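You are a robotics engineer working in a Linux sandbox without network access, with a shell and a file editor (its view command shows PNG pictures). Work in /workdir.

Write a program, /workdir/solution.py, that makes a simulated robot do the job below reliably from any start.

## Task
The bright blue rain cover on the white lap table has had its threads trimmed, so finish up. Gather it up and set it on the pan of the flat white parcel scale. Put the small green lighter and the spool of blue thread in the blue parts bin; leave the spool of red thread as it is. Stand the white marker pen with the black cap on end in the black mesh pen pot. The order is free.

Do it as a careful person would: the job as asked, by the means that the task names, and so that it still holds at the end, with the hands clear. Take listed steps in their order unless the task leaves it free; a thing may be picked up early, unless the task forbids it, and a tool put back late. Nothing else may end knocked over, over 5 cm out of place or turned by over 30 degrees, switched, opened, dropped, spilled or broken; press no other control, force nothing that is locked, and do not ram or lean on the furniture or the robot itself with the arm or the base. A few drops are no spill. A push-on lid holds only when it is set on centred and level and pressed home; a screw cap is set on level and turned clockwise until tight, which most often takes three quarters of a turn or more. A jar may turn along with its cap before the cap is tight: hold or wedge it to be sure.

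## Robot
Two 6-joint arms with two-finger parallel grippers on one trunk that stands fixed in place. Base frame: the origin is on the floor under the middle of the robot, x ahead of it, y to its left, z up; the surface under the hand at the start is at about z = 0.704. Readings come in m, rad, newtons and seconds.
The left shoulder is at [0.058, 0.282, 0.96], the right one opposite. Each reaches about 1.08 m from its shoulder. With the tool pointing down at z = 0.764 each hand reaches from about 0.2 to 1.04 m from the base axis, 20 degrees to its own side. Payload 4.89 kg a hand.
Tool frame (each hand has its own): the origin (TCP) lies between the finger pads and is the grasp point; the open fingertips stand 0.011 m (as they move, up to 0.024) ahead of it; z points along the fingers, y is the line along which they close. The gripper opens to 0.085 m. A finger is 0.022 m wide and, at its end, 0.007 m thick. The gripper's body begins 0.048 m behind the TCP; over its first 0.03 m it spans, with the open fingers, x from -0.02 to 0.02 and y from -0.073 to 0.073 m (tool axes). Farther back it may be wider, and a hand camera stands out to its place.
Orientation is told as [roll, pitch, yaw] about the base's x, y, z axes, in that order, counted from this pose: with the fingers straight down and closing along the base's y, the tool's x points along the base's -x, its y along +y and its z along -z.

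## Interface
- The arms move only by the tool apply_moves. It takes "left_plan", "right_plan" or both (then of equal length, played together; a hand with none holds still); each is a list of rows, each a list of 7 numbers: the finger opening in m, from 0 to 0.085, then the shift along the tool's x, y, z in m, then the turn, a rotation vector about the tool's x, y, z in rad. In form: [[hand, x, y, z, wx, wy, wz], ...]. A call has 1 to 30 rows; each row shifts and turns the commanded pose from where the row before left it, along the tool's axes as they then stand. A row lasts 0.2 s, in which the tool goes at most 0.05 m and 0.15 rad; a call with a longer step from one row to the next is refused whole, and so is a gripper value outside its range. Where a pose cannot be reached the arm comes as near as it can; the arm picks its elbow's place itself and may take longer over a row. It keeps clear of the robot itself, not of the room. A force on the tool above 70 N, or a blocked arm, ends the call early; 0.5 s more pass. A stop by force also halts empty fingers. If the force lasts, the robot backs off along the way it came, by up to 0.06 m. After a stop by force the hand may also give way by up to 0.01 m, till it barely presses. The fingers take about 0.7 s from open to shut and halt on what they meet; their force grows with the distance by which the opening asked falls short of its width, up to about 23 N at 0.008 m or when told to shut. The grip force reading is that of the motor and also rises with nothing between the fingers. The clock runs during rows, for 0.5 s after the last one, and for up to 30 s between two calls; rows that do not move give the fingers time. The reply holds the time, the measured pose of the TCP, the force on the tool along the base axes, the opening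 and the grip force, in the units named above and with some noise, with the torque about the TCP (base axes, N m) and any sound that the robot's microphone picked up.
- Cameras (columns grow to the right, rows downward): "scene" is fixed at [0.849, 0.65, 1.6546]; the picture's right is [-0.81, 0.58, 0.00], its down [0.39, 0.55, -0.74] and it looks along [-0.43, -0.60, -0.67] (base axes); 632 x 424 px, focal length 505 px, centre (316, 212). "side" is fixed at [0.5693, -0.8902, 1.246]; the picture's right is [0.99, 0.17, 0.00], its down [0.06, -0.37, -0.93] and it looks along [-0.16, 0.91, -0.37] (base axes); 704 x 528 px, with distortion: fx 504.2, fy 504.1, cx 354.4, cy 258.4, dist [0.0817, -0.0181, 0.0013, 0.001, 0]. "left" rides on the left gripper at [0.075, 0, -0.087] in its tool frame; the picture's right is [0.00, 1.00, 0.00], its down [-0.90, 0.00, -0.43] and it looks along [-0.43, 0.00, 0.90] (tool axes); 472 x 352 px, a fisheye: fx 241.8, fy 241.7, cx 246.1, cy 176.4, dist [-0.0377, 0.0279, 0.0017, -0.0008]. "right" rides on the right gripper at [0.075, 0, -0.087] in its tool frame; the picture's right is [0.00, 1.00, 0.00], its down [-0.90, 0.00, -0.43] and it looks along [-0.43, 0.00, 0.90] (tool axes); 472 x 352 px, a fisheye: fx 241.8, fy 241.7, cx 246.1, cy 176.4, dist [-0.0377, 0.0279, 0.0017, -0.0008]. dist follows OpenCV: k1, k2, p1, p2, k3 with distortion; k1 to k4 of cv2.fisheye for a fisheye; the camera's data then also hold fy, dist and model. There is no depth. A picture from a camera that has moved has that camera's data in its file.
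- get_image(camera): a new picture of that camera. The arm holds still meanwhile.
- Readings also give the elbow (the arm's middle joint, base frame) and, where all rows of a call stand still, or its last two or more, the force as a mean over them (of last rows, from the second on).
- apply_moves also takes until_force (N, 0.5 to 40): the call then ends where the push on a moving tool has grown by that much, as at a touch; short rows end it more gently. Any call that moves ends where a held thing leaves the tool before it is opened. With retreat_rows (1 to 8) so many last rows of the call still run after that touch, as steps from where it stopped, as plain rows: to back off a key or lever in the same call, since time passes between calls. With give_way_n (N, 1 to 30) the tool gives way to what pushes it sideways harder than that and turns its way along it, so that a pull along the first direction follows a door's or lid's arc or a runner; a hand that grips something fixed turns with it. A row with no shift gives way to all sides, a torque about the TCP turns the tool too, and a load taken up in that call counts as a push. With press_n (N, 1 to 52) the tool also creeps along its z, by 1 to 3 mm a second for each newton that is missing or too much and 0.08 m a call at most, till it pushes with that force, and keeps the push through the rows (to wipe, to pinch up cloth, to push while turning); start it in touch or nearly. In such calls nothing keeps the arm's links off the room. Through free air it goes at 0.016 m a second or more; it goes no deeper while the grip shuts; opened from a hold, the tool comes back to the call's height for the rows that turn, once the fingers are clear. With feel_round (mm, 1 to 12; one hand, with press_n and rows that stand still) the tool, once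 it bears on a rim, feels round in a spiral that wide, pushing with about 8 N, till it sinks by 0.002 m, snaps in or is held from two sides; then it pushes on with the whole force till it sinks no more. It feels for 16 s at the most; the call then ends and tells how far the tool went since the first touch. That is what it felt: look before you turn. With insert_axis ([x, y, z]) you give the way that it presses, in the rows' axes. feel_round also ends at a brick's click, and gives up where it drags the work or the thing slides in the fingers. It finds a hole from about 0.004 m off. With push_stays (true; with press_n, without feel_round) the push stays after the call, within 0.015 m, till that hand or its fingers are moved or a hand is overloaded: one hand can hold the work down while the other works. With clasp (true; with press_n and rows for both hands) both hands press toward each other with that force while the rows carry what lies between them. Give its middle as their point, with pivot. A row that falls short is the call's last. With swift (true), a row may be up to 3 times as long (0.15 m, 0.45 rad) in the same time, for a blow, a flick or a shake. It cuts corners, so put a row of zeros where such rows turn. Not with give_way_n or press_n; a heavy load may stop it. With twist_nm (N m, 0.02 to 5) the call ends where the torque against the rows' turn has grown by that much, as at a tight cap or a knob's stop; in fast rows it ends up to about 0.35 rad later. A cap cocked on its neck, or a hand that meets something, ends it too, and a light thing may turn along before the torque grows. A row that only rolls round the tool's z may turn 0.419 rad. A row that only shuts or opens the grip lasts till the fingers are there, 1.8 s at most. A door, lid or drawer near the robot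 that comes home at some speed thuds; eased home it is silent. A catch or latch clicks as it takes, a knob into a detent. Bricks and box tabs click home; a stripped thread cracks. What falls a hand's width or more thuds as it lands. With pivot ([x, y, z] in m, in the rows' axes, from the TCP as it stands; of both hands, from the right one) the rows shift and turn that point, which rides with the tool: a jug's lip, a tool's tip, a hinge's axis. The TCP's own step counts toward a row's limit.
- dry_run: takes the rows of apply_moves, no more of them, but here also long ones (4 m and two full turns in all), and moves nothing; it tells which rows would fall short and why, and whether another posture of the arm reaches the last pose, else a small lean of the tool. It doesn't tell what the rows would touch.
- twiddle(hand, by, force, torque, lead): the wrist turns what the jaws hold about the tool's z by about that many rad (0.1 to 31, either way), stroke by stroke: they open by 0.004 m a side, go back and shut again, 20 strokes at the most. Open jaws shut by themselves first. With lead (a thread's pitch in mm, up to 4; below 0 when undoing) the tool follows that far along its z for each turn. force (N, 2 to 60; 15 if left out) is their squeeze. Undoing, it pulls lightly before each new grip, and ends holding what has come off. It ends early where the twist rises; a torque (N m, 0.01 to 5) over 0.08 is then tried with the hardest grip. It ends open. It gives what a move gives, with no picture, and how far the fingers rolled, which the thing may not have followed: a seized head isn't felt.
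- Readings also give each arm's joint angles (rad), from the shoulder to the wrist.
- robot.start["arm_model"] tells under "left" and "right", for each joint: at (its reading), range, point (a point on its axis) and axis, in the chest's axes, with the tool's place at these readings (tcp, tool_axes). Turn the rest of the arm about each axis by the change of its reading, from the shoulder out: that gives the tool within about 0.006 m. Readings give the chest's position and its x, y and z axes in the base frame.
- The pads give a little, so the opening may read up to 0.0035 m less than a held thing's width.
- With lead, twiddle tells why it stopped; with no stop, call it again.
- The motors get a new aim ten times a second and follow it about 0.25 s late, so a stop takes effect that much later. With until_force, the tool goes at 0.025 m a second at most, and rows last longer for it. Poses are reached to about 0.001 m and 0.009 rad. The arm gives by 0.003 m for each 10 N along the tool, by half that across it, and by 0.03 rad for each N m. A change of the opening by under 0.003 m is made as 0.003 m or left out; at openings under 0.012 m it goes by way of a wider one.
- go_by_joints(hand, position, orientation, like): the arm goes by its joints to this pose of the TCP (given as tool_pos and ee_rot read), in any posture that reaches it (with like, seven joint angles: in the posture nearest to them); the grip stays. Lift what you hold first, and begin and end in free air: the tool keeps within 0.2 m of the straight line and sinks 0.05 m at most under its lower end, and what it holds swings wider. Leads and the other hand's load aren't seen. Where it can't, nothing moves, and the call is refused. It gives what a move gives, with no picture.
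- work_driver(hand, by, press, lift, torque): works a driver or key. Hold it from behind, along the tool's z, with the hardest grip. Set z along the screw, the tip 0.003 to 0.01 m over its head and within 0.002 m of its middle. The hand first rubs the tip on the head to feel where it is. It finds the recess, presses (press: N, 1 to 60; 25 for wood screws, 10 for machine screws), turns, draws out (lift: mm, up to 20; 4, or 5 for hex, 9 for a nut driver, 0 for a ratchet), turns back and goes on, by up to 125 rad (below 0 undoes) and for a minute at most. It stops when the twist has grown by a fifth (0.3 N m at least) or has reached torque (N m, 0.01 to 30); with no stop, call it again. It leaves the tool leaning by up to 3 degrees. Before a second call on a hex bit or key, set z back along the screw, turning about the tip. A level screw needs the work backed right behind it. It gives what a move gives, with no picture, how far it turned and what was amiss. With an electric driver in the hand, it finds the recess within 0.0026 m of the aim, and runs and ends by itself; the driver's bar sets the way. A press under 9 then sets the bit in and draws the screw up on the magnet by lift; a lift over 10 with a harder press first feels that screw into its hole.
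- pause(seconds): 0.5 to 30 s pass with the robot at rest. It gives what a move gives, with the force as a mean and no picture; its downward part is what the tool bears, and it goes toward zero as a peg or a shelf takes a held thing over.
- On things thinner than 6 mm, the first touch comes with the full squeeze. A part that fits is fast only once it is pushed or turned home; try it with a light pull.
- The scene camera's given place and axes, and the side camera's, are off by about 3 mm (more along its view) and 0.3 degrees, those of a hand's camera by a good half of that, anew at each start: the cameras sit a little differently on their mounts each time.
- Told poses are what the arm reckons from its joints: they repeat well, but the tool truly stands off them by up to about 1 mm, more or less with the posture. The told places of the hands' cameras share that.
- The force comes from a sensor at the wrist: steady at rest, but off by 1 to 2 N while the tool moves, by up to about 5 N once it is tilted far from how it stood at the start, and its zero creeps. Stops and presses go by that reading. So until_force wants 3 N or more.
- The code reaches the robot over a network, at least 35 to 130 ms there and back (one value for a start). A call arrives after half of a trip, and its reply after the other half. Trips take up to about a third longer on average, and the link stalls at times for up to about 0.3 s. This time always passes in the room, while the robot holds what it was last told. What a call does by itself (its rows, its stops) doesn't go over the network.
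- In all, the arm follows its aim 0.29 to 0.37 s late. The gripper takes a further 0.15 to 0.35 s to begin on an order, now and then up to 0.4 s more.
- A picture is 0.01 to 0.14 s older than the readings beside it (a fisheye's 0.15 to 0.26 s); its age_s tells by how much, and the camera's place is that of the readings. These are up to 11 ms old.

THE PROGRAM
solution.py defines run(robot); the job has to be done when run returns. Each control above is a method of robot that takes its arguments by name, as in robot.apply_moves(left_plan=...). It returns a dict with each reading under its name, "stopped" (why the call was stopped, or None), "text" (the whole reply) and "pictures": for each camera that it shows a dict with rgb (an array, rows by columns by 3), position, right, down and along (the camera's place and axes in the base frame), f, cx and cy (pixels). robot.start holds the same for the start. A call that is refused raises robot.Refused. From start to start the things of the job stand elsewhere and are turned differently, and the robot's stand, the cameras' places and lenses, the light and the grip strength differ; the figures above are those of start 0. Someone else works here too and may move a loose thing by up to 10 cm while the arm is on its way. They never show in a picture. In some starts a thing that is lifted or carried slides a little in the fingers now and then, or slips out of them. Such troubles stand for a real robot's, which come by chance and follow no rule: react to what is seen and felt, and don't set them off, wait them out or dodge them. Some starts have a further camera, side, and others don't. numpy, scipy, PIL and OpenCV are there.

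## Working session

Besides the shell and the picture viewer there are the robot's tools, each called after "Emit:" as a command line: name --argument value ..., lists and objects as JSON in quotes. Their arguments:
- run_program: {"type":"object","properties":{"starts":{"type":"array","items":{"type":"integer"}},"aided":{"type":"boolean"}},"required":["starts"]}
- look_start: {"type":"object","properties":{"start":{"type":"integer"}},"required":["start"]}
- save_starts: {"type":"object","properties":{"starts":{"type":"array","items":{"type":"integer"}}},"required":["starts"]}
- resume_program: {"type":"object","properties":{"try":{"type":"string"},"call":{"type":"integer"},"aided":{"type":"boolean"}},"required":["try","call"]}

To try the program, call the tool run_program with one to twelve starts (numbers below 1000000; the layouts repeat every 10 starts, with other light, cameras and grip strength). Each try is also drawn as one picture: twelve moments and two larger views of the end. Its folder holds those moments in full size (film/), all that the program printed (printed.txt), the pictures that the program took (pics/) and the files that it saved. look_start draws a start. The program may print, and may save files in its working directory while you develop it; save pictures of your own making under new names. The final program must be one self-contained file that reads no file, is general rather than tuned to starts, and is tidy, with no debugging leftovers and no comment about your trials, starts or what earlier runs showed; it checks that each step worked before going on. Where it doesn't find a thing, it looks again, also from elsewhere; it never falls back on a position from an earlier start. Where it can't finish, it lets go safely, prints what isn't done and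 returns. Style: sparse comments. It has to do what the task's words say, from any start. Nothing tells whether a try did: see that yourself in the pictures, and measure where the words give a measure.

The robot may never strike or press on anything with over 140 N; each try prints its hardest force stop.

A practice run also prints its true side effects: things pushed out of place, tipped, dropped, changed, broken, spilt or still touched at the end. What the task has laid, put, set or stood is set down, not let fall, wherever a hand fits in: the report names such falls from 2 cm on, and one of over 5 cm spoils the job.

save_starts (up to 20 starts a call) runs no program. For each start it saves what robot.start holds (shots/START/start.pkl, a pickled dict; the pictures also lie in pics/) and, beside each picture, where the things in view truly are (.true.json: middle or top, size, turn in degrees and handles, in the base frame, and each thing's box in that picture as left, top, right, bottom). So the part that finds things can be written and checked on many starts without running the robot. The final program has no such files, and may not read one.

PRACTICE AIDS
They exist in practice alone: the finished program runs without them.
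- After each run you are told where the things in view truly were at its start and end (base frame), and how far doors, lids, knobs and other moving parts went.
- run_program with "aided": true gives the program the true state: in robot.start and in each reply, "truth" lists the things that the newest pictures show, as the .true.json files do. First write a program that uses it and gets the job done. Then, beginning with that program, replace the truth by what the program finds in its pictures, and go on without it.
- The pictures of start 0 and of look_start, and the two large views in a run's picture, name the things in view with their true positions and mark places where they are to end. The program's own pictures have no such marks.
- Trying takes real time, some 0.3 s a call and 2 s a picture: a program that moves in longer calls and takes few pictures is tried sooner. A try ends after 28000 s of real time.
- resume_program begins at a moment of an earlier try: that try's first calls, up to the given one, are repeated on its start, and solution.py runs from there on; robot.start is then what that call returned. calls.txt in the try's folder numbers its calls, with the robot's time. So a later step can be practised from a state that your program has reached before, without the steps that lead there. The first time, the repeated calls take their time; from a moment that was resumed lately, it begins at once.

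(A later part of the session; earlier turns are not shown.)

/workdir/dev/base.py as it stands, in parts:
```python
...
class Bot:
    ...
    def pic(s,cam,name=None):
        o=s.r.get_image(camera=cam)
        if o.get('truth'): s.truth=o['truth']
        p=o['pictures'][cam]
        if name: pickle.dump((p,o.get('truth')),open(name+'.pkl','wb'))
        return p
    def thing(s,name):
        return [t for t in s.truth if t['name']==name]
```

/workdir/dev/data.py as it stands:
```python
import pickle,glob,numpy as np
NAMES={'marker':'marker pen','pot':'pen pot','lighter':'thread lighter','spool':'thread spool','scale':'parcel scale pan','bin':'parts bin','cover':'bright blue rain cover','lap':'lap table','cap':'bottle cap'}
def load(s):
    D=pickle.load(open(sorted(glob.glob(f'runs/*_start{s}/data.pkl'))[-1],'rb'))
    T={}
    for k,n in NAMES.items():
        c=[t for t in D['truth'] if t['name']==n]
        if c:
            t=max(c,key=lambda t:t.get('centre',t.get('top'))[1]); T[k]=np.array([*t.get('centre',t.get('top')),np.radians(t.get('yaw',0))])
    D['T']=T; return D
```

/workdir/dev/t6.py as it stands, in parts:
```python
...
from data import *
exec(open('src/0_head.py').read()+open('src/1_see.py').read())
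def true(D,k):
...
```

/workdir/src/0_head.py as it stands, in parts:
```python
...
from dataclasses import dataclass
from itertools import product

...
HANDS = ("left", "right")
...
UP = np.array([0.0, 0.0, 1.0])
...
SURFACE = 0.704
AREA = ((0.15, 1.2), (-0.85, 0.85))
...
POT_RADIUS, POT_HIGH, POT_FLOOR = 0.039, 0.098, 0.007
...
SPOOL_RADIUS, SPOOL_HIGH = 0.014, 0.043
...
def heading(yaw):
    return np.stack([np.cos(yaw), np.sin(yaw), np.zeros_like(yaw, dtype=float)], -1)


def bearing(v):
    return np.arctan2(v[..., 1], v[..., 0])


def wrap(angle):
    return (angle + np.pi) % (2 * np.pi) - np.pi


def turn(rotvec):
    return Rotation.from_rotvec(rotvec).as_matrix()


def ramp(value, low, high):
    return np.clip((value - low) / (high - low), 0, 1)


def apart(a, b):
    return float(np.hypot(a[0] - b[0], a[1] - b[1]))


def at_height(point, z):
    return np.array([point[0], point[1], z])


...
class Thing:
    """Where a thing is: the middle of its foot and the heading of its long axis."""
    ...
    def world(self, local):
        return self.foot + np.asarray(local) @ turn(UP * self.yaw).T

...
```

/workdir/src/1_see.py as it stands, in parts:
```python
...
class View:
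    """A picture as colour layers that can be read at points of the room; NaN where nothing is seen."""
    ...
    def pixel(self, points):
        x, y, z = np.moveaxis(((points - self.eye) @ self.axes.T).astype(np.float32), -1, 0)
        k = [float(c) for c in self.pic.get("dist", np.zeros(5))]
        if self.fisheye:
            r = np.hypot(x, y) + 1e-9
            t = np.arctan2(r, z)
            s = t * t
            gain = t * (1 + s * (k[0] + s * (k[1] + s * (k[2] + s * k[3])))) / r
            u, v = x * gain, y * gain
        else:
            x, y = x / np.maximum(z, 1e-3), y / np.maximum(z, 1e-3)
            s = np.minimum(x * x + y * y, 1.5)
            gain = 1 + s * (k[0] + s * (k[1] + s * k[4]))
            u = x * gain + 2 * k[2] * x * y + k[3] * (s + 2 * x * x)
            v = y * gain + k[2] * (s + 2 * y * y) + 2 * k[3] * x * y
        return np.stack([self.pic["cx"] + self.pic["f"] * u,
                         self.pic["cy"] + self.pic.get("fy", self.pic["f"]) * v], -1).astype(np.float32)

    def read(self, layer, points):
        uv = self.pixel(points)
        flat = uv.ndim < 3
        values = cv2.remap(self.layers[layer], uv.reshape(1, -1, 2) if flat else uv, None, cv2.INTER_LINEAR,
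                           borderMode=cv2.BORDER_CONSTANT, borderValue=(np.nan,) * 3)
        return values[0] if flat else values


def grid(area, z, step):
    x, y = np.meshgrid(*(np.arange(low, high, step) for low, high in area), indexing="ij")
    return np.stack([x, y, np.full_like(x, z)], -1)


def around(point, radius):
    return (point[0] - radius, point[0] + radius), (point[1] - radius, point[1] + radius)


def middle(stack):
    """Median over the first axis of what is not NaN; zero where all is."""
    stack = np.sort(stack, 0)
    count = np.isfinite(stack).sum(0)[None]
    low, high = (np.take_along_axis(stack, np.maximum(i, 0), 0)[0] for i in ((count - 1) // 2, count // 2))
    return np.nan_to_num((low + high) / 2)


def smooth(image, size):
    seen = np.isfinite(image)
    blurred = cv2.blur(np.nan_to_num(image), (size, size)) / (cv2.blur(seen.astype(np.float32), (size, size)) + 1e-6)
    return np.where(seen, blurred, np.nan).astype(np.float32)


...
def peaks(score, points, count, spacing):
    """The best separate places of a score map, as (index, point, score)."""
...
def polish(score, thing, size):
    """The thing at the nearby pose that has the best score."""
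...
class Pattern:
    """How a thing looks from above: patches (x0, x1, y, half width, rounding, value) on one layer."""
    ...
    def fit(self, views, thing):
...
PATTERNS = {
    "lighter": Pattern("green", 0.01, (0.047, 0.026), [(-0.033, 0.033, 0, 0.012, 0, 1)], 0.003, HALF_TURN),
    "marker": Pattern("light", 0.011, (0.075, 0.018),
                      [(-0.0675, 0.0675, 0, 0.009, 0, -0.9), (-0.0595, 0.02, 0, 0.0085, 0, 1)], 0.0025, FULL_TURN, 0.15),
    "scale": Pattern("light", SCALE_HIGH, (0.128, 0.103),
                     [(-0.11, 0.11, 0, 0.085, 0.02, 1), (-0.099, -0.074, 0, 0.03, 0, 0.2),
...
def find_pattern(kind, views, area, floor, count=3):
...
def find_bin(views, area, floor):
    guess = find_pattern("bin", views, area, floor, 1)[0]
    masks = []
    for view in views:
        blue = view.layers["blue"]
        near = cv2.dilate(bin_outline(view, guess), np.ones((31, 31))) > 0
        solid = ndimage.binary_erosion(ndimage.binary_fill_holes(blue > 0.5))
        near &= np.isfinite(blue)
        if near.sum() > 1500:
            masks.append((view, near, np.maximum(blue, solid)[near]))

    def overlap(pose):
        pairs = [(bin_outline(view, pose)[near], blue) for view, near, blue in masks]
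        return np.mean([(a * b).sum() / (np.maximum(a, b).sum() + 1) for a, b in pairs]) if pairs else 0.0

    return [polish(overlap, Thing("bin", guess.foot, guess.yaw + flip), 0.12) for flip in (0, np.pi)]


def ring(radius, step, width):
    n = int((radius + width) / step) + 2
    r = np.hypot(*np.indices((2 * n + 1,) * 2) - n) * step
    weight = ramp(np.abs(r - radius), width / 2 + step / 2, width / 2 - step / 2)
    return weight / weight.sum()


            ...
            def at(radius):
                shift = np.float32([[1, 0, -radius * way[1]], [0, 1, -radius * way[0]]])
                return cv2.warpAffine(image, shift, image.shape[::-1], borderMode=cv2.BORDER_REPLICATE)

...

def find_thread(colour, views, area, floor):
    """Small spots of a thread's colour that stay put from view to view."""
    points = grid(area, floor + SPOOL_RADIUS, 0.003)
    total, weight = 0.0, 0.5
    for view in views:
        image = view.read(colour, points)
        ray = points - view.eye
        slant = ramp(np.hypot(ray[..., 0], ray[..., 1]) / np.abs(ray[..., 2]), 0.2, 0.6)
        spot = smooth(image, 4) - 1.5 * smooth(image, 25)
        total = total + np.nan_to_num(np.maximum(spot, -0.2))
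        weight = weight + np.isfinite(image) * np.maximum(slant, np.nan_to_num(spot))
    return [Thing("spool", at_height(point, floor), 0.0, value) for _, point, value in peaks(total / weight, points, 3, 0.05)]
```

View /workdir/dev/m1.png

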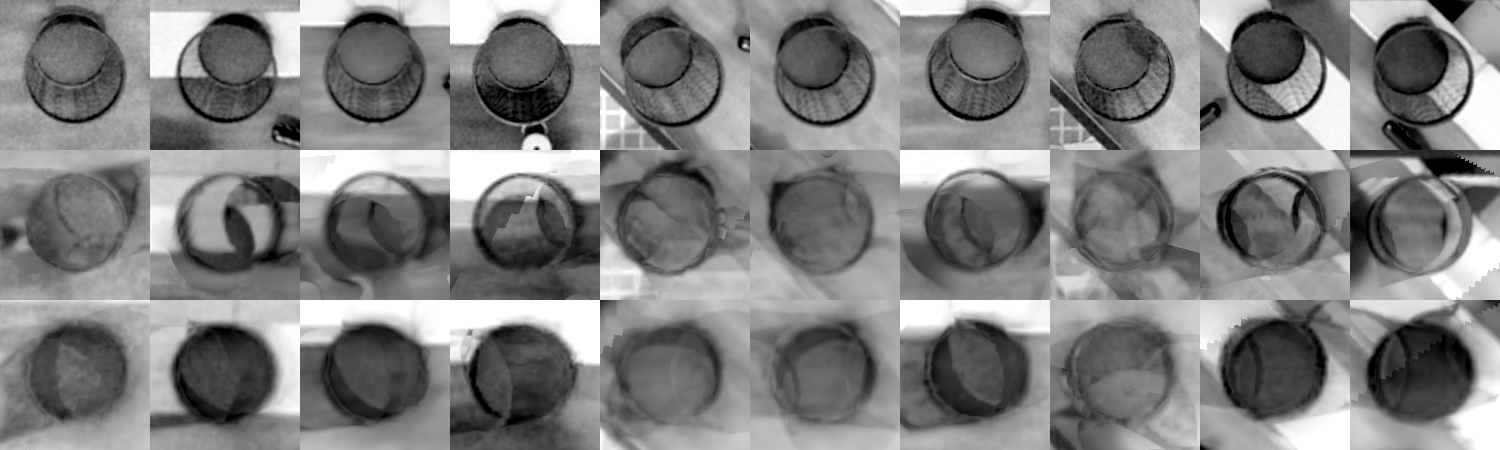

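```bash
cd /workdir && python3 - <<'E'
s=open('src/1_see.py').read()
a=s.index('def ring(');b=s.index('def find_thread')
s=s[:a]+'''def roundness(image, radius, step):
    """How well the edges of a plan view follow a circle about each place."""
    gx, gy = np.gradient(cv2.GaussianBlur(image, (0, 0), 0.7))
    along, across, energy = (cv2.GaussianBlur(np.nan_to_num(part), (0, 0), 0.9)
                             for part in (gx * gx - gy * gy, 2 * gx * gy, gx * gx + gy * gy))
    n = int(radius / step) + 4
    x, y = np.indices((2 * n + 1,) * 2) - n
    ring, angle = ramp(np.abs(np.hypot(x, y) - radius / step), 1.5, 0.5), 2 * np.arctan2(y, x)
    ring /= ring.sum()
    return (cv2.filter2D(along / (energy + 4e-4), -1, ring * np.cos(angle))
            + cv2.filter2D(across / (energy + 4e-4), -1, ring * np.sin(angle)))


def find_pot(views, area, floor):
    """The pot shows as two equal circles, the rim right over the bottom."""
    step, marks = 0.002, []
    for height in (POT_HIGH - 0.001, POT_FLOOR):
        points, total, count = grid(area, floor + height, step), 0.0, 0.0
        for view in views:
            image = view.read("light", points)
            total = total + roundness(image, POT_RADIUS - 0.001, step)
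            count = count + cv2.blur(np.isfinite(image).astype(np.float32), (41, 41))
        marks.append(np.maximum(total, 0) / np.maximum(count, min(2, len(views))))
    score = np.sqrt(marks[0] * (marks[0] + 2 * ndimage.maximum_filter(marks[1], 3)) / 3)
    return [Thing("pot", at_height(point, floor), 0.0, value) for _, point, value in peaks(score, points, 3, 0.05)]


'''+s[b:]
s=s.replace('''[self.pic["cx"] + self.pic["f"] * u,
                         self.pic["cy"] + self.pic.get''','''[self.pic["cx"] - 0.5 + self.pic["f"] * u,
                         self.pic["cy"] - 0.5 + self.pic.get''')
s=s.replace('''    return [polish(overlap, Thing("bin", guess.foot, guess.yaw + flip), 0.12) for flip in (0, np.pi)]''','''    return [polish(overlap, Thing("bin", guess.foot, guess.yaw + i * np.pi / 2), 0.12) for i in range(4)]''')
open('src/1_see.py','w').write(s)
E
python3 dev/t6.py pot bin
```

```text
pot
    1.4mm  0.0d 0.68/0.31  |   2.0mm  0.0d 0.77/0.31  1.1s 0.0s
    2.8mm  0.0d 0.75/0.31  |   2.0mm  0.0d 0.81/0.30  0.9s 0.0s
    0.0mm  0.0d 0.78/0.28  |   2.0mm  0.0d 0.80/0.33  0.9s 0.0s
    1.4mm  0.0d 0.68/0.30  |   2.0mm  0.0d 0.79/0.38  1.0s 0.0s
    4.1mm  0.0d 0.70/0.25  |   0.0mm  0.0d 0.78/0.36  1.0s 0.0s
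    3.2mm  0.0d 0.66/0.28  |   0.0mm  0.0d 0.81/0.34  1.0s 0.0s
    2.2mm  0.0d 0.74/0.27  |   4.5mm  0.0d 0.81/0.30  0.9s 0.0s
    4.2mm  0.0d 0.66/0.30  |   2.0mm  0.0d 0.74/0.27  0.9s 0.0s
    4.1mm  0.0d 0.72/0.29  |   4.0mm  0.0d 0.85/0.32  1.0s 0.0s
    2.8mm  0.0d 0.67/0.24  |   2.0mm  0.0d 0.81/0.33  1.1s 0.0s
bin
    3.9mm -1.0d 0.92/0.86  |   1.6mm -0.8d 0.98/0.94  0.9s 0.2s
    2.4mm  0.1d 0.94/0.92  |   1.7mm  0.6d 0.97/0.97  0.7s 0.2s
    1.2mm  0.2d 0.92/0.92  |   2.0mm  0.1d 0.98/0.91  0.7s 0.2s
    4.4mm  0.6d 0.91/0.88  |   2.6mm  0.6d 0.97/0.91  0.7s 0.2s
    5.0mm -1.5d 0.95/0.88  |   1.4mm  0.2d 0.96/0.91  1.0s 0.2s
    6.0mm -1.9d 0.90/0.85  |   2.6mm -0.6d 0.98/0.94  1.0s 0.2s
   15.3mm 179.5d 0.92/0.90  |   1.4mm  0.3d 0.98/0.98  0.6s 0.2s
    9.6mm -1.9d 0.92/0.88  |   2.7mm  0.0d 0.96/0.93  0.9s 0.2s
    2.1mm -1.1d 0.93/0.89  |   5.5mm -0.1d 0.96/0.96  1.1s 0.2s
    7.6mm  0.3d 0.94/0.93  |   2.0mm -0.4d 0.97/0.93  1.0s 0.2s
```

```bash
cd /workdir && cat > src/2_room.py <<'E'
# ---------------------------------------------------------------- the room

def surface_points(views):
    """Points of textured surfaces, from a sweep of level planes through the views."""
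    heights = SURFACE + np.arange(-0.04, 0.44, 0.01)
    points, match = np.array([grid(AREA, z, 0.005) for z in heights], np.float32), []
    for plane in points:
        total, squares, count = 0.0, 0.0, 0.0
        for view in views:
            image = view.read("colour", plane)
            seen = cv2.erode(np.isfinite(image[..., 0]).astype(np.float32), np.ones((7, 7)))
            image = cv2.GaussianBlur(np.nan_to_num(image), (0, 0), 0.7)
            image -= cv2.blur(image, (7, 7))
            energy = np.einsum("ijk,ijk->ij", image, image)
            gain = seen / np.sqrt(cv2.blur(energy, (7, 7)) + 0.004)
            total, squares, count = total + image * gain[..., None], squares + energy * gain ** 2, count + seen
        pairs = np.einsum("ijk,ijk->ij", total, total) - squares
        match.append(cv2.blur(pairs, (7, 7)) / (count * (count - 1) + 6))
    match = np.array(match)
    points, match = points[match > 0.15], match[match > 0.15]
    votes, vetoes = np.zeros(len(points)), np.zeros(len(points))
    for view in views:
        shape = view.layers["light"].shape
        u, v = np.clip(view.pixel(points).astype(int), 0, np.array(shape[::-1]) - 1).T
        seen = np.isfinite(view.layers["light"][v, u]) & (u > 0) & (v > 0)
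        best = np.zeros(shape, np.float32)
        np.maximum.at(best, (v, u), match)
        best = cv2.dilate(best, np.ones((3, 3)))[v, u]
        votes += seen & (match > 0.8 * best)
        vetoes += seen & (match <= 0.8 * best)
    return points[(votes >= 3) & (votes >= vetoes)]


E
cat > dev/t8.py <<'E'
import sys;sys.path.insert(0,'dev')
from t6 import *
exec(open('src/2_room.py').read())
ims=[]
for s in (20,22,23,24,27,28):
    D=load(s);V=[View(P) for P in D['survey']+[D['start']['pictures'][c] for c in HANDS+('scene',)]]
    t=time.time();X=surface_points(V);print(time.time()-t,len(X))
    H=np.zeros((210,340));i=((X[:,0]-0.15)/0.005+.5).astype(int).clip(0,209);j=((X[:,1]+0.85)/0.005+.5).astype(int).clip(0,339);np.maximum.at(H,(i,j),X[:,2])
    im=cv2.applyColorMap((np.clip((H-0.62)/0.5,0,1)*255).astype(np.uint8),cv2.COLORMAP_JET)*(H>0)[...,None].astype(np.uint8)
    c=D['T']['cap'];cv2.circle(im,(int((c[1]+.85)/.005),int((c[0]-.15)/.005)),7,(255,255,255))
    ims.append(cv2.resize(im[::-1,::-1],None,fx=1.5,fy=1.5,interpolation=0))
cv2.imwrite('dev/m1.png',np.vstack([np.hstack(ims[:3]),np.hstack(ims[3:])]))
E
python3 dev/t8.py
```

```text
2.0206961631774902 37917
2.026106119155884 34055
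2.000220775604248 36203
2.0792574882507324 27332
2.1275575160980225 27233
1.9684314727783203 24979
```

View /workdir/dev/m1.png

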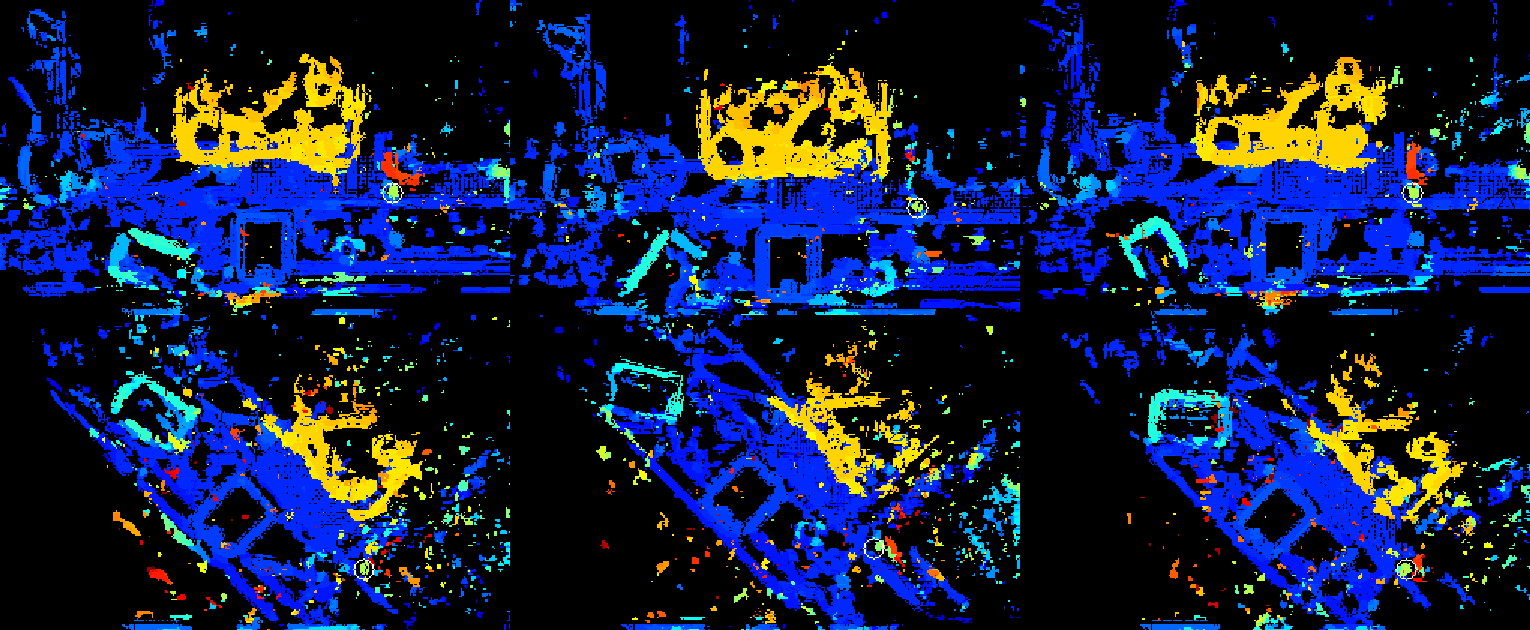

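```bash
cd /workdir && python3 - <<'E'
s=open('src/1_see.py').read()
a=s.index('def find_thread')
s=s[:a]+'''def thread_spots(colour, views, area, floor):
    """Small spots of a thread's colour that stay put from view to view."""
    points = grid(area, floor + SPOOL_RADIUS, 0.003)
    total, weight = 0.0, 0.5
    for view in views:
        image = view.read(colour, points)
        ray = points - view.eye
        slant = ramp(np.hypot(ray[..., 0], ray[..., 1]) / np.abs(ray[..., 2]), 0.2, 0.6)
        spot = np.nan_to_num(smooth(image, 4) - 1.5 * smooth(image, 25))
        total = total + np.maximum(spot, -0.2)
        weight = weight + np.isfinite(image) * np.maximum(slant, spot)
    return [point for _, point, _ in peaks(total / weight, points, 5, 0.05)]


def level(views, layer, thing, local):
    """The usual value of a layer on some points of a thing."""
    return float(middle(np.array([view.read(layer, thing.world(local)) for view in views]).ravel()))


def find_spool(colour, views, area, floor):
    """A standing spool is a white disc over coloured thread; a fallen one is thread between white ends."""
    spots, found = thread_spots(colour, views, area, floor), []
    tops = find_pattern("spool", views, area, floor)
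    tops += [find_pattern("spool", views, around(spot, 0.03), floor, 1)[0] for spot in spots]
    for top in tops:
        spool, shown = PATTERNS["spool"].fit(views, top), []
        for view in views:
            front = spool.foot + 0.012 * heading(bearing(view.eye - spool.foot))
            side = view.read(colour, front + np.outer(np.arange(0.004, 0.036, 0.003), UP))
            if np.isfinite(side).all():
                shown.append(np.sort(side)[-4:].mean())
        spool.score *= ramp(max(shown, default=0), 0.1, 0.4)
        found.append(spool)
    for spot in spots if colour == "blue" else ():
        spool = PATTERNS["lying spool"].fit(views, find_pattern("lying spool", views, around(spot, 0.04), floor, 1)[0])
        thread = level(views, "light", spool, [(x, 0, 0.024) for x in (-0.01, 0, 0.01)])
        ends = [max(level(views, "light", spool, [(end * x, y, 0.024) for y in (-0.005, 0, 0.005)])
                    for x in (0.018, 0.02, 0.022)) for end in (-1, 1)]
        spool.score *= 0.9 * ramp(min(ends) - thread, 0.1, 0.4)
        found.append(spool)
    return found


def find_marker(views, area, floor):
    """A white barrel, lighter than what lies on both sides, between a black cap and a black tail."""
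    found = [PATTERNS["marker"].fit(views, thing) for thing in find_pattern("marker", views, area, floor, 5)]
    for pen in found:
        def light(x0, x1, y=0.0):
            return level(views, "light", pen, [(x, y, 0.011) for x in np.linspace(x0, x1, 9)])

        barrel, cap = light(-0.052, 0.013), light(0.027, 0.06)
        tail = min(light(x, x) for x in (-0.062, -0.065, -0.068))
        proof = min(ramp(barrel - cap, 0.4, 0.9), ramp(barrel - tail, 0.2, 0.5),
                    *(ramp(barrel - light(-0.052, 0.013, y), -0.2, 0.05) for y in (-0.016, 0.016)),
                    *(ramp(light(0.027, 0.06, y) - cap, -0.2, 0.05) for y in (-0.018, 0.018)))
        pen.score *= 0.6 + 0.4 * proof
    return found


FINDERS = {
    "scale": (partial(find_flat, "scale"), 0.65),
    "bin": (find_bin, 0.75),
    "pot": (find_pot, 0.48),
    "lighter": (partial(find_flat, "lighter"), 0.74),
    "spool": (partial(find_spool, "blue"), 0.55),
    "red spool": (partial(find_spool, "red"), 0.45),
    "marker": (find_marker, 0.62),
}


def find(name, views, area, floor, slack=0.0):
    """The likely places of a thing, best first."""
    finder, enough = FINDERS[name]
    return sorted((t for t in finder(views, area, floor) if t.score >= enough - slack), key=lambda t: -t.score)


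'''
open('src/1_see.py','w').write(s)
s=open('src/0_head.py').read()
s=s.replace('from itertools','from functools import partial\nfrom itertools')
open('src/0_head.py','w').write(s)
E
cat > dev/t6.py <<'E'
import sys,time,glob;sys.path.insert(0,'dev')
from data import *
exec(open('src/0_head.py').read()+open('src/1_see.py').read())
def true(D,k):
    if k=='red spool':
        p=D['T']['scale'];R=turn(UP*(p[3]+np.pi/2));return np.append(p[:3]+R@[0.012,-0.44,0],0)
    t=D['T'][k].copy()
    if k=='scale': t[3]+=np.pi/2; t[:2]-=0.018*heading(t[3])[:2]
    if k=='bin': t[3]-=np.pi/2
    if k=='lighter': t[:2]+=0.0077*heading(t[3])[:2]
    return t
def show(k,L,t):
    a=L[0]; dy=wrap(a.yaw-t[3]) if k!='lighter' else wrap(2*(a.yaw-t[3]))/2
    o=[b.score for b in L if apart(b.foot,a.foot)>0.02 or b.kind!=a.kind]
    return f"{apart(a.foot,t)*1000:4.1f}mm {np.degrees(dy) if k not in('pot','spool','red spool') else 0:4.1f}d {a.score:.2f}/{max(o,default=0):.2f}"
if __name__=='__main__':
  Ds=[load(s) for s in range(20,30)]
  for D in Ds: D['V']=[View(P) for P in D['survey']+[D['start']['pictures'][c] for c in HANDS]]
  for k in sys.argv[1:]:
    print(k)
    for D in Ds:
        t=true(D,k);t0=time.time()
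        a=find(k,D['V'],AREA,0.7,9);t1=time.time()
        b=find(k,[View(D['close'].get(k,D['close']['pot']))],around(t,0.25 if k in('bin','scale') else 0.15),0.7,9)
        print('  ',show(k,a,t),' | ',show(k,b,t),f' {t1-t0:.1f}s {time.time()-t1:.1f}s')
E
python3 dev/t6.py marker spool "red spool"
```

```text
marker
    1.8mm -1.3d 0.81/0.57  |   2.7mm -1.0d 0.85/0.46  2.4s 0.3s
    2.0mm -1.7d 0.80/0.60  |   4.3mm -0.7d 0.73/0.52  2.3s 0.3s
    1.9mm  0.7d 0.85/0.56  |   1.2mm  1.2d 0.84/0.58  2.4s 0.3s
    0.8mm -0.1d 0.79/0.52  |   1.8mm -0.1d 0.68/0.39  2.2s 0.3s
    3.3mm -1.3d 0.78/0.54  |   4.0mm -1.2d 0.61/0.49  2.2s 0.2s
    1.3mm  0.6d 0.72/0.42  |   2.4mm  0.2d 0.85/0.61  2.0s 0.2s
    5.5mm -0.4d 0.86/0.58  |   2.1mm -0.3d 0.87/0.46  2.1s 0.2s
    2.9mm -0.3d 0.79/0.54  |   0.2mm -0.1d 0.82/0.60  2.3s 0.3s
    3.1mm -0.9d 0.82/0.57  |   2.2mm -0.1d 0.88/0.39  2.2s 0.3s
    3.5mm -1.4d 0.69/0.55  |   4.9mm -1.3d 0.81/0.44  2.3s 0.3s
spool
    1.9mm  0.0d 0.74/0.46  |   1.9mm  0.0d 0.00/0.00  1.5s 0.3s
    0.7mm  0.0d 0.75/0.44  |   0.9mm  0.0d 0.71/0.42  1.4s 0.3s
    1.8mm  0.0d 0.70/0.29  |   1.6mm  0.0d 0.00/0.00  1.3s 0.3s
    1.0mm  0.0d 0.76/0.44  |   0.8mm  0.0d 0.00/0.00  1.3s 0.3s
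    2.8mm  0.0d 0.67/0.56  |   2.0mm  0.0d 0.74/0.16  1.4s 0.3s
    1.4mm  0.0d 0.66/0.33  |   1.6mm  0.0d 0.72/0.00  1.4s 0.3s
    2.5mm  0.0d 0.74/0.25  |   1.3mm  0.0d 0.84/0.05  1.4s 0.3s
    1.9mm  0.0d 0.64/0.44  |   2.8mm  0.0d 0.50/0.21  1.3s 0.3s
    2.2mm  0.0d 0.72/0.35  |   1.4mm  0.0d 0.78/0.04  1.4s 0.3s
    2.2mm  0.0d 0.75/0.37  |   0.5mm  0.0d 0.19/0.07  1.4s 0.3s
red spool
    0.6mm  0.0d 0.87/0.32  |   0.3mm  0.0d 0.90/0.44  0.7s 0.1s
    1.8mm  0.0d 0.85/0.28  |   1.5mm  0.0d 0.87/0.43  0.7s 0.1s
    0.7mm  0.0d 0.87/0.30  |   0.6mm  0.0d 0.89/0.00  0.7s 0.1s
    0.8mm  0.0d 0.89/0.00  |   2.4mm  0.0d 0.90/0.45  0.8s 0.1s
    3.2mm  0.0d 0.86/0.36  |  144.8mm  0.0d 0.45/0.41  0.8s 0.1s
    1.7mm  0.0d 0.85/0.27  |   2.8mm  0.0d 0.88/0.00  0.8s 0.1s
    3.1mm  0.0d 0.89/0.39  |  131.8mm  0.0d 0.27/0.17  0.8s 0.1s
    1.2mm  0.0d 0.79/0.22  |  129.8mm  0.0d 0.46/0.40  0.8s 0.1s
    1.9mm  0.0d 0.86/0.36  |   4.2mm  0.0d 0.87/0.39  0.8s 0.1s
    2.1mm  0.0d 0.85/0.32  |   1.8mm  0.0d 0.91/0.36  0.8s 0.1s
```

```bash
cd /workdir && python3 - <<'E'
s=open('src/1_see.py').read()
s=s.replace('''"marker": Pattern("light", 0.011,''','''"marker": Pattern("light", PEN_RADIUS,''')
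s=s.replace('''[(x, y, 0.011) for x''','''[(x, y, PEN_RADIUS) for x''')
s=s.replace('''for x in (-0.062, -0.065, -0.068))''','''for x in np.arange(-0.072, -0.057, 0.002))''')
s=s.replace('''        pen.score *= 0.6 + 0.4 * proof''','''        if DBG and pen.score>0.55: print('     ',pen.foot.round(3),round(pen.score,2),np.round([barrel-cap,barrel-tail,*(barrel - light(-0.052, 0.013, y) for y in (-0.016, 0.016)),*(light(0.027, 0.06, y) - cap for y in (-0.018, 0.018))],2))
        pen.score *= 0.6 + 0.4 * proof''')
open('src/1_see.py','w').write(s+'DBG=1\n')
E
python3 dev/t6.py marker | cut -c1-90 | awk 'NR<=60'
```

```text
marker
      [ 0.444 -0.175  0.7  ] 0.8 [1.22 1.06 0.84 0.73 0.27 0.52]
      [0.623 0.581 0.7  ] 0.58 [ 1.32  0.52  0.22  0.01 -0.12  0.24]
      [0.664 0.417 0.7  ] 0.63 [1.36 0.81 0.25 0.   0.03 0.68]
      [1.172 0.708 0.7  ] 0.6 [1.52 0.06 0.06 0.06 0.03 0.17]
      [1.05  0.715 0.7  ] 0.63 [ 1.4   0.65  0.18  0.02  0.33 -0.05]
      [ 0.445 -0.176  0.7  ] 0.84 [1.33 1.19 0.83 0.76 0.49 0.49]
      [ 0.537 -0.194  0.7  ] 0.56 [0.92 0.37 0.01 0.29 0.53 0.33]
      [ 0.465 -0.092  0.7  ] 0.55 [0.68 0.02 0.01 0.57 0.06 0.11]
    2.0mm -1.4d 0.80/0.58  |   3.2mm -1.0d 0.84/0.46  2.4s 0.3s
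      [ 0.382 -0.304  0.7  ] 0.79 [1.1  1.19 0.98 0.78 0.15 0.29]
      [0.622 0.579 0.7  ] 0.58 [ 1.27  0.51  0.25 -0.02 -0.1   0.2 ]
      [ 0.213 -0.414  0.7  ] 0.62 [0.93 0.86 0.07 0.03 0.09 0.11]
      [0.663 0.415 0.7  ] 0.62 [1.41 0.8  0.3  0.   0.07 0.59]
      [1.169 0.705 0.7  ] 0.59 [ 1.3   0.47  0.07 -0.03 -0.15  0.72]
      [ 0.384 -0.302  0.7  ] 0.78 [ 1.13  1.16  1.12  0.82 -0.03  0.36]
      [ 0.538 -0.404  0.7  ] 0.64 [1.42 5.4  0.   0.03 0.22 0.33]
      [ 0.299 -0.355  0.7  ] 0.59 [ 1.02 -0.    0.02  0.53  0.22  0.38]
      [ 0.538 -0.33   0.7  ] 0.56 [ 1.05  0.12  0.43 -0.04  0.2   0.32]
    2.0mm -1.7d 0.79/0.60  |   4.8mm -0.6d 0.68/0.59  2.3s 0.3s
      [ 0.289 -0.248  0.7  ] 0.85 [1.31 0.83 0.8  0.8  0.44 0.77]
      [ 1.101 -0.329  0.7  ] 0.59 [1.27 0.78 0.02 0.35 0.42 0.31]
      [0.427 0.256 0.7  ] 0.58 [1.38 0.33 0.16 0.02 0.79 0.06]
      [ 0.292 -0.249  0.7  ] 0.83 [1.38 0.79 0.74 0.9  0.56 0.64]
      [ 0.216 -0.369  0.7  ] 0.63 [1.03 5.39 0.   0.1  0.   0.11]
      [ 0.241 -0.171  0.7  ] 0.61 [1.38 1.21 0.5  0.01 1.21 0.72]
      [ 0.202 -0.237  0.7  ] 0.58 [ 1.    0.38  0.01  0.01 -0.01  0.04]
      [ 0.181 -0.099  0.7  ] 0.56 [1.31 0.24 0.16 0.32 0.53 1.42]
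    1.9mm  0.6d 0.85/0.56  |   1.5mm  1.3d 0.83/0.59  2.4s 0.3s
      [ 0.446 -0.174  0.7  ] 0.79 [1.15 1.14 0.6  0.8  0.32 0.11]
      [ 0.251 -0.154  0.7  ] 0.6 [1.41 0.43 0.04 0.01 0.8  0.71]
      [1.044 0.713 0.7  ] 0.64 [ 1.45  0.49  0.08 -0.01  0.71 -0.04]
      [0.285 0.148 0.7  ] 0.58 [1.06 0.58 0.02 0.03 0.69 0.37]
      [ 0.448 -0.173  0.7  ] 0.83 [ 0.99  1.33  0.76  0.79 -0.03 -0.01]
      [ 0.549 -0.188  0.7  ] 0.58 [ 0.51  5.09  0.28  0.15 -0.25 -0.23]
      [ 0.466 -0.094  0.7  ] 0.55 [0.7  0.01 0.01 0.59 0.01 0.15]
    0.3mm -0.2d 0.79/0.55  |   2.1mm -0.1d 0.72/0.45  2.3s 0.3s
      [ 0.361 -0.061  0.7  ] 0.76 [1.07 1.15 0.83 0.79 0.25 0.35]
      [1.035 0.238 0.7  ] 0.62 [ 1.08  0.84  0.   -0.02  0.44  0.09]
      [1.162 0.298 0.7  ] 0.58 [ 1.1   0.61  0.16 -0.05 -0.01  0.54]
      [ 0.155 -0.657  0.7  ] 0.57 [ 0.86  0.65 -0.01  0.07  0.08  0.01]
      [ 0.363 -0.059  0.7  ] 0.79 [ 0.85  1.26  1.03  0.78 -0.1   0.03]
      [ 0.238 -0.052  0.7  ] 0.63 [ 1.84  0.52  0.07  0.09  0.21 -0.23]
      [0.316 0.028 0.7  ] 0.57 [ 0.69  0.5   0.03 -0.01 -0.01  0.23]
      [0.464 0.044 0.7  ] 0.59 [ 0.69  5.46  0.02 -0.02 -0.01  0.12]
    3.3mm -1.4d 0.76/0.56  |   4.5mm -1.3d 0.60/0.49  2.4s 0.3s
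      [ 0.319 -0.011  0.7  ] 0.71 [1.14 0.68 0.67 0.59 0.8  0.73]
      [1.02  0.235 0.7  ] 0.61 [ 1.38  0.29  0.1   0.01  0.56 -0.1 ]
      [0.364 0.068 0.7  ] 0.59 [0.89 0.16 0.04 0.07 0.78 0.85]
      [ 0.322 -0.009  0.7  ] 0.85 [1.35 1.15 0.51 0.61 0.99 0.91]
      [ 0.196 -0.085  0.7  ] 0.68 [ 1.97  5.15 -0.01  0.43  0.22  0.12]
      [0.364 0.07  0.7  ] 0.62 [ 1.12  0.54 -0.    0.15  1.09  1.06]
      [ 0.293 -0.136  0.7  ] 0.55 [0.69 4.81 0.05 0.12 0.32 0.51]
      [0.437 0.074 0.7  ] 0.55 [ 0.62  0.21  0.11 -0.02  0.34 -0.03]
    0.7mm  0.8d 0.71/0.44  |   2.7mm  0.2d 0.85/0.61  2.2s 0.3s
      [ 0.328 -0.235  0.7  ] 0.85 [1.09 1.1  0.75 0.81 0.36 0.32]
      [0.654 0.419 0.7  ] 0.56 [ 0.84  0.59  0.7   0.44 -0.01  0.18]
      [0.564 0.527 0.7  ] 0.59 [1.22 0.66 0.25 0.02 0.09 0.1 ]
      [0.591 0.361 0.7  ] 0.61 [1.51 0.33 0.   0.   0.1  1.28]
      [ 0.33  -0.238  0.7  ] 0.87 [1.15 1.38 0.83 0.78 0.38 0.43]
```

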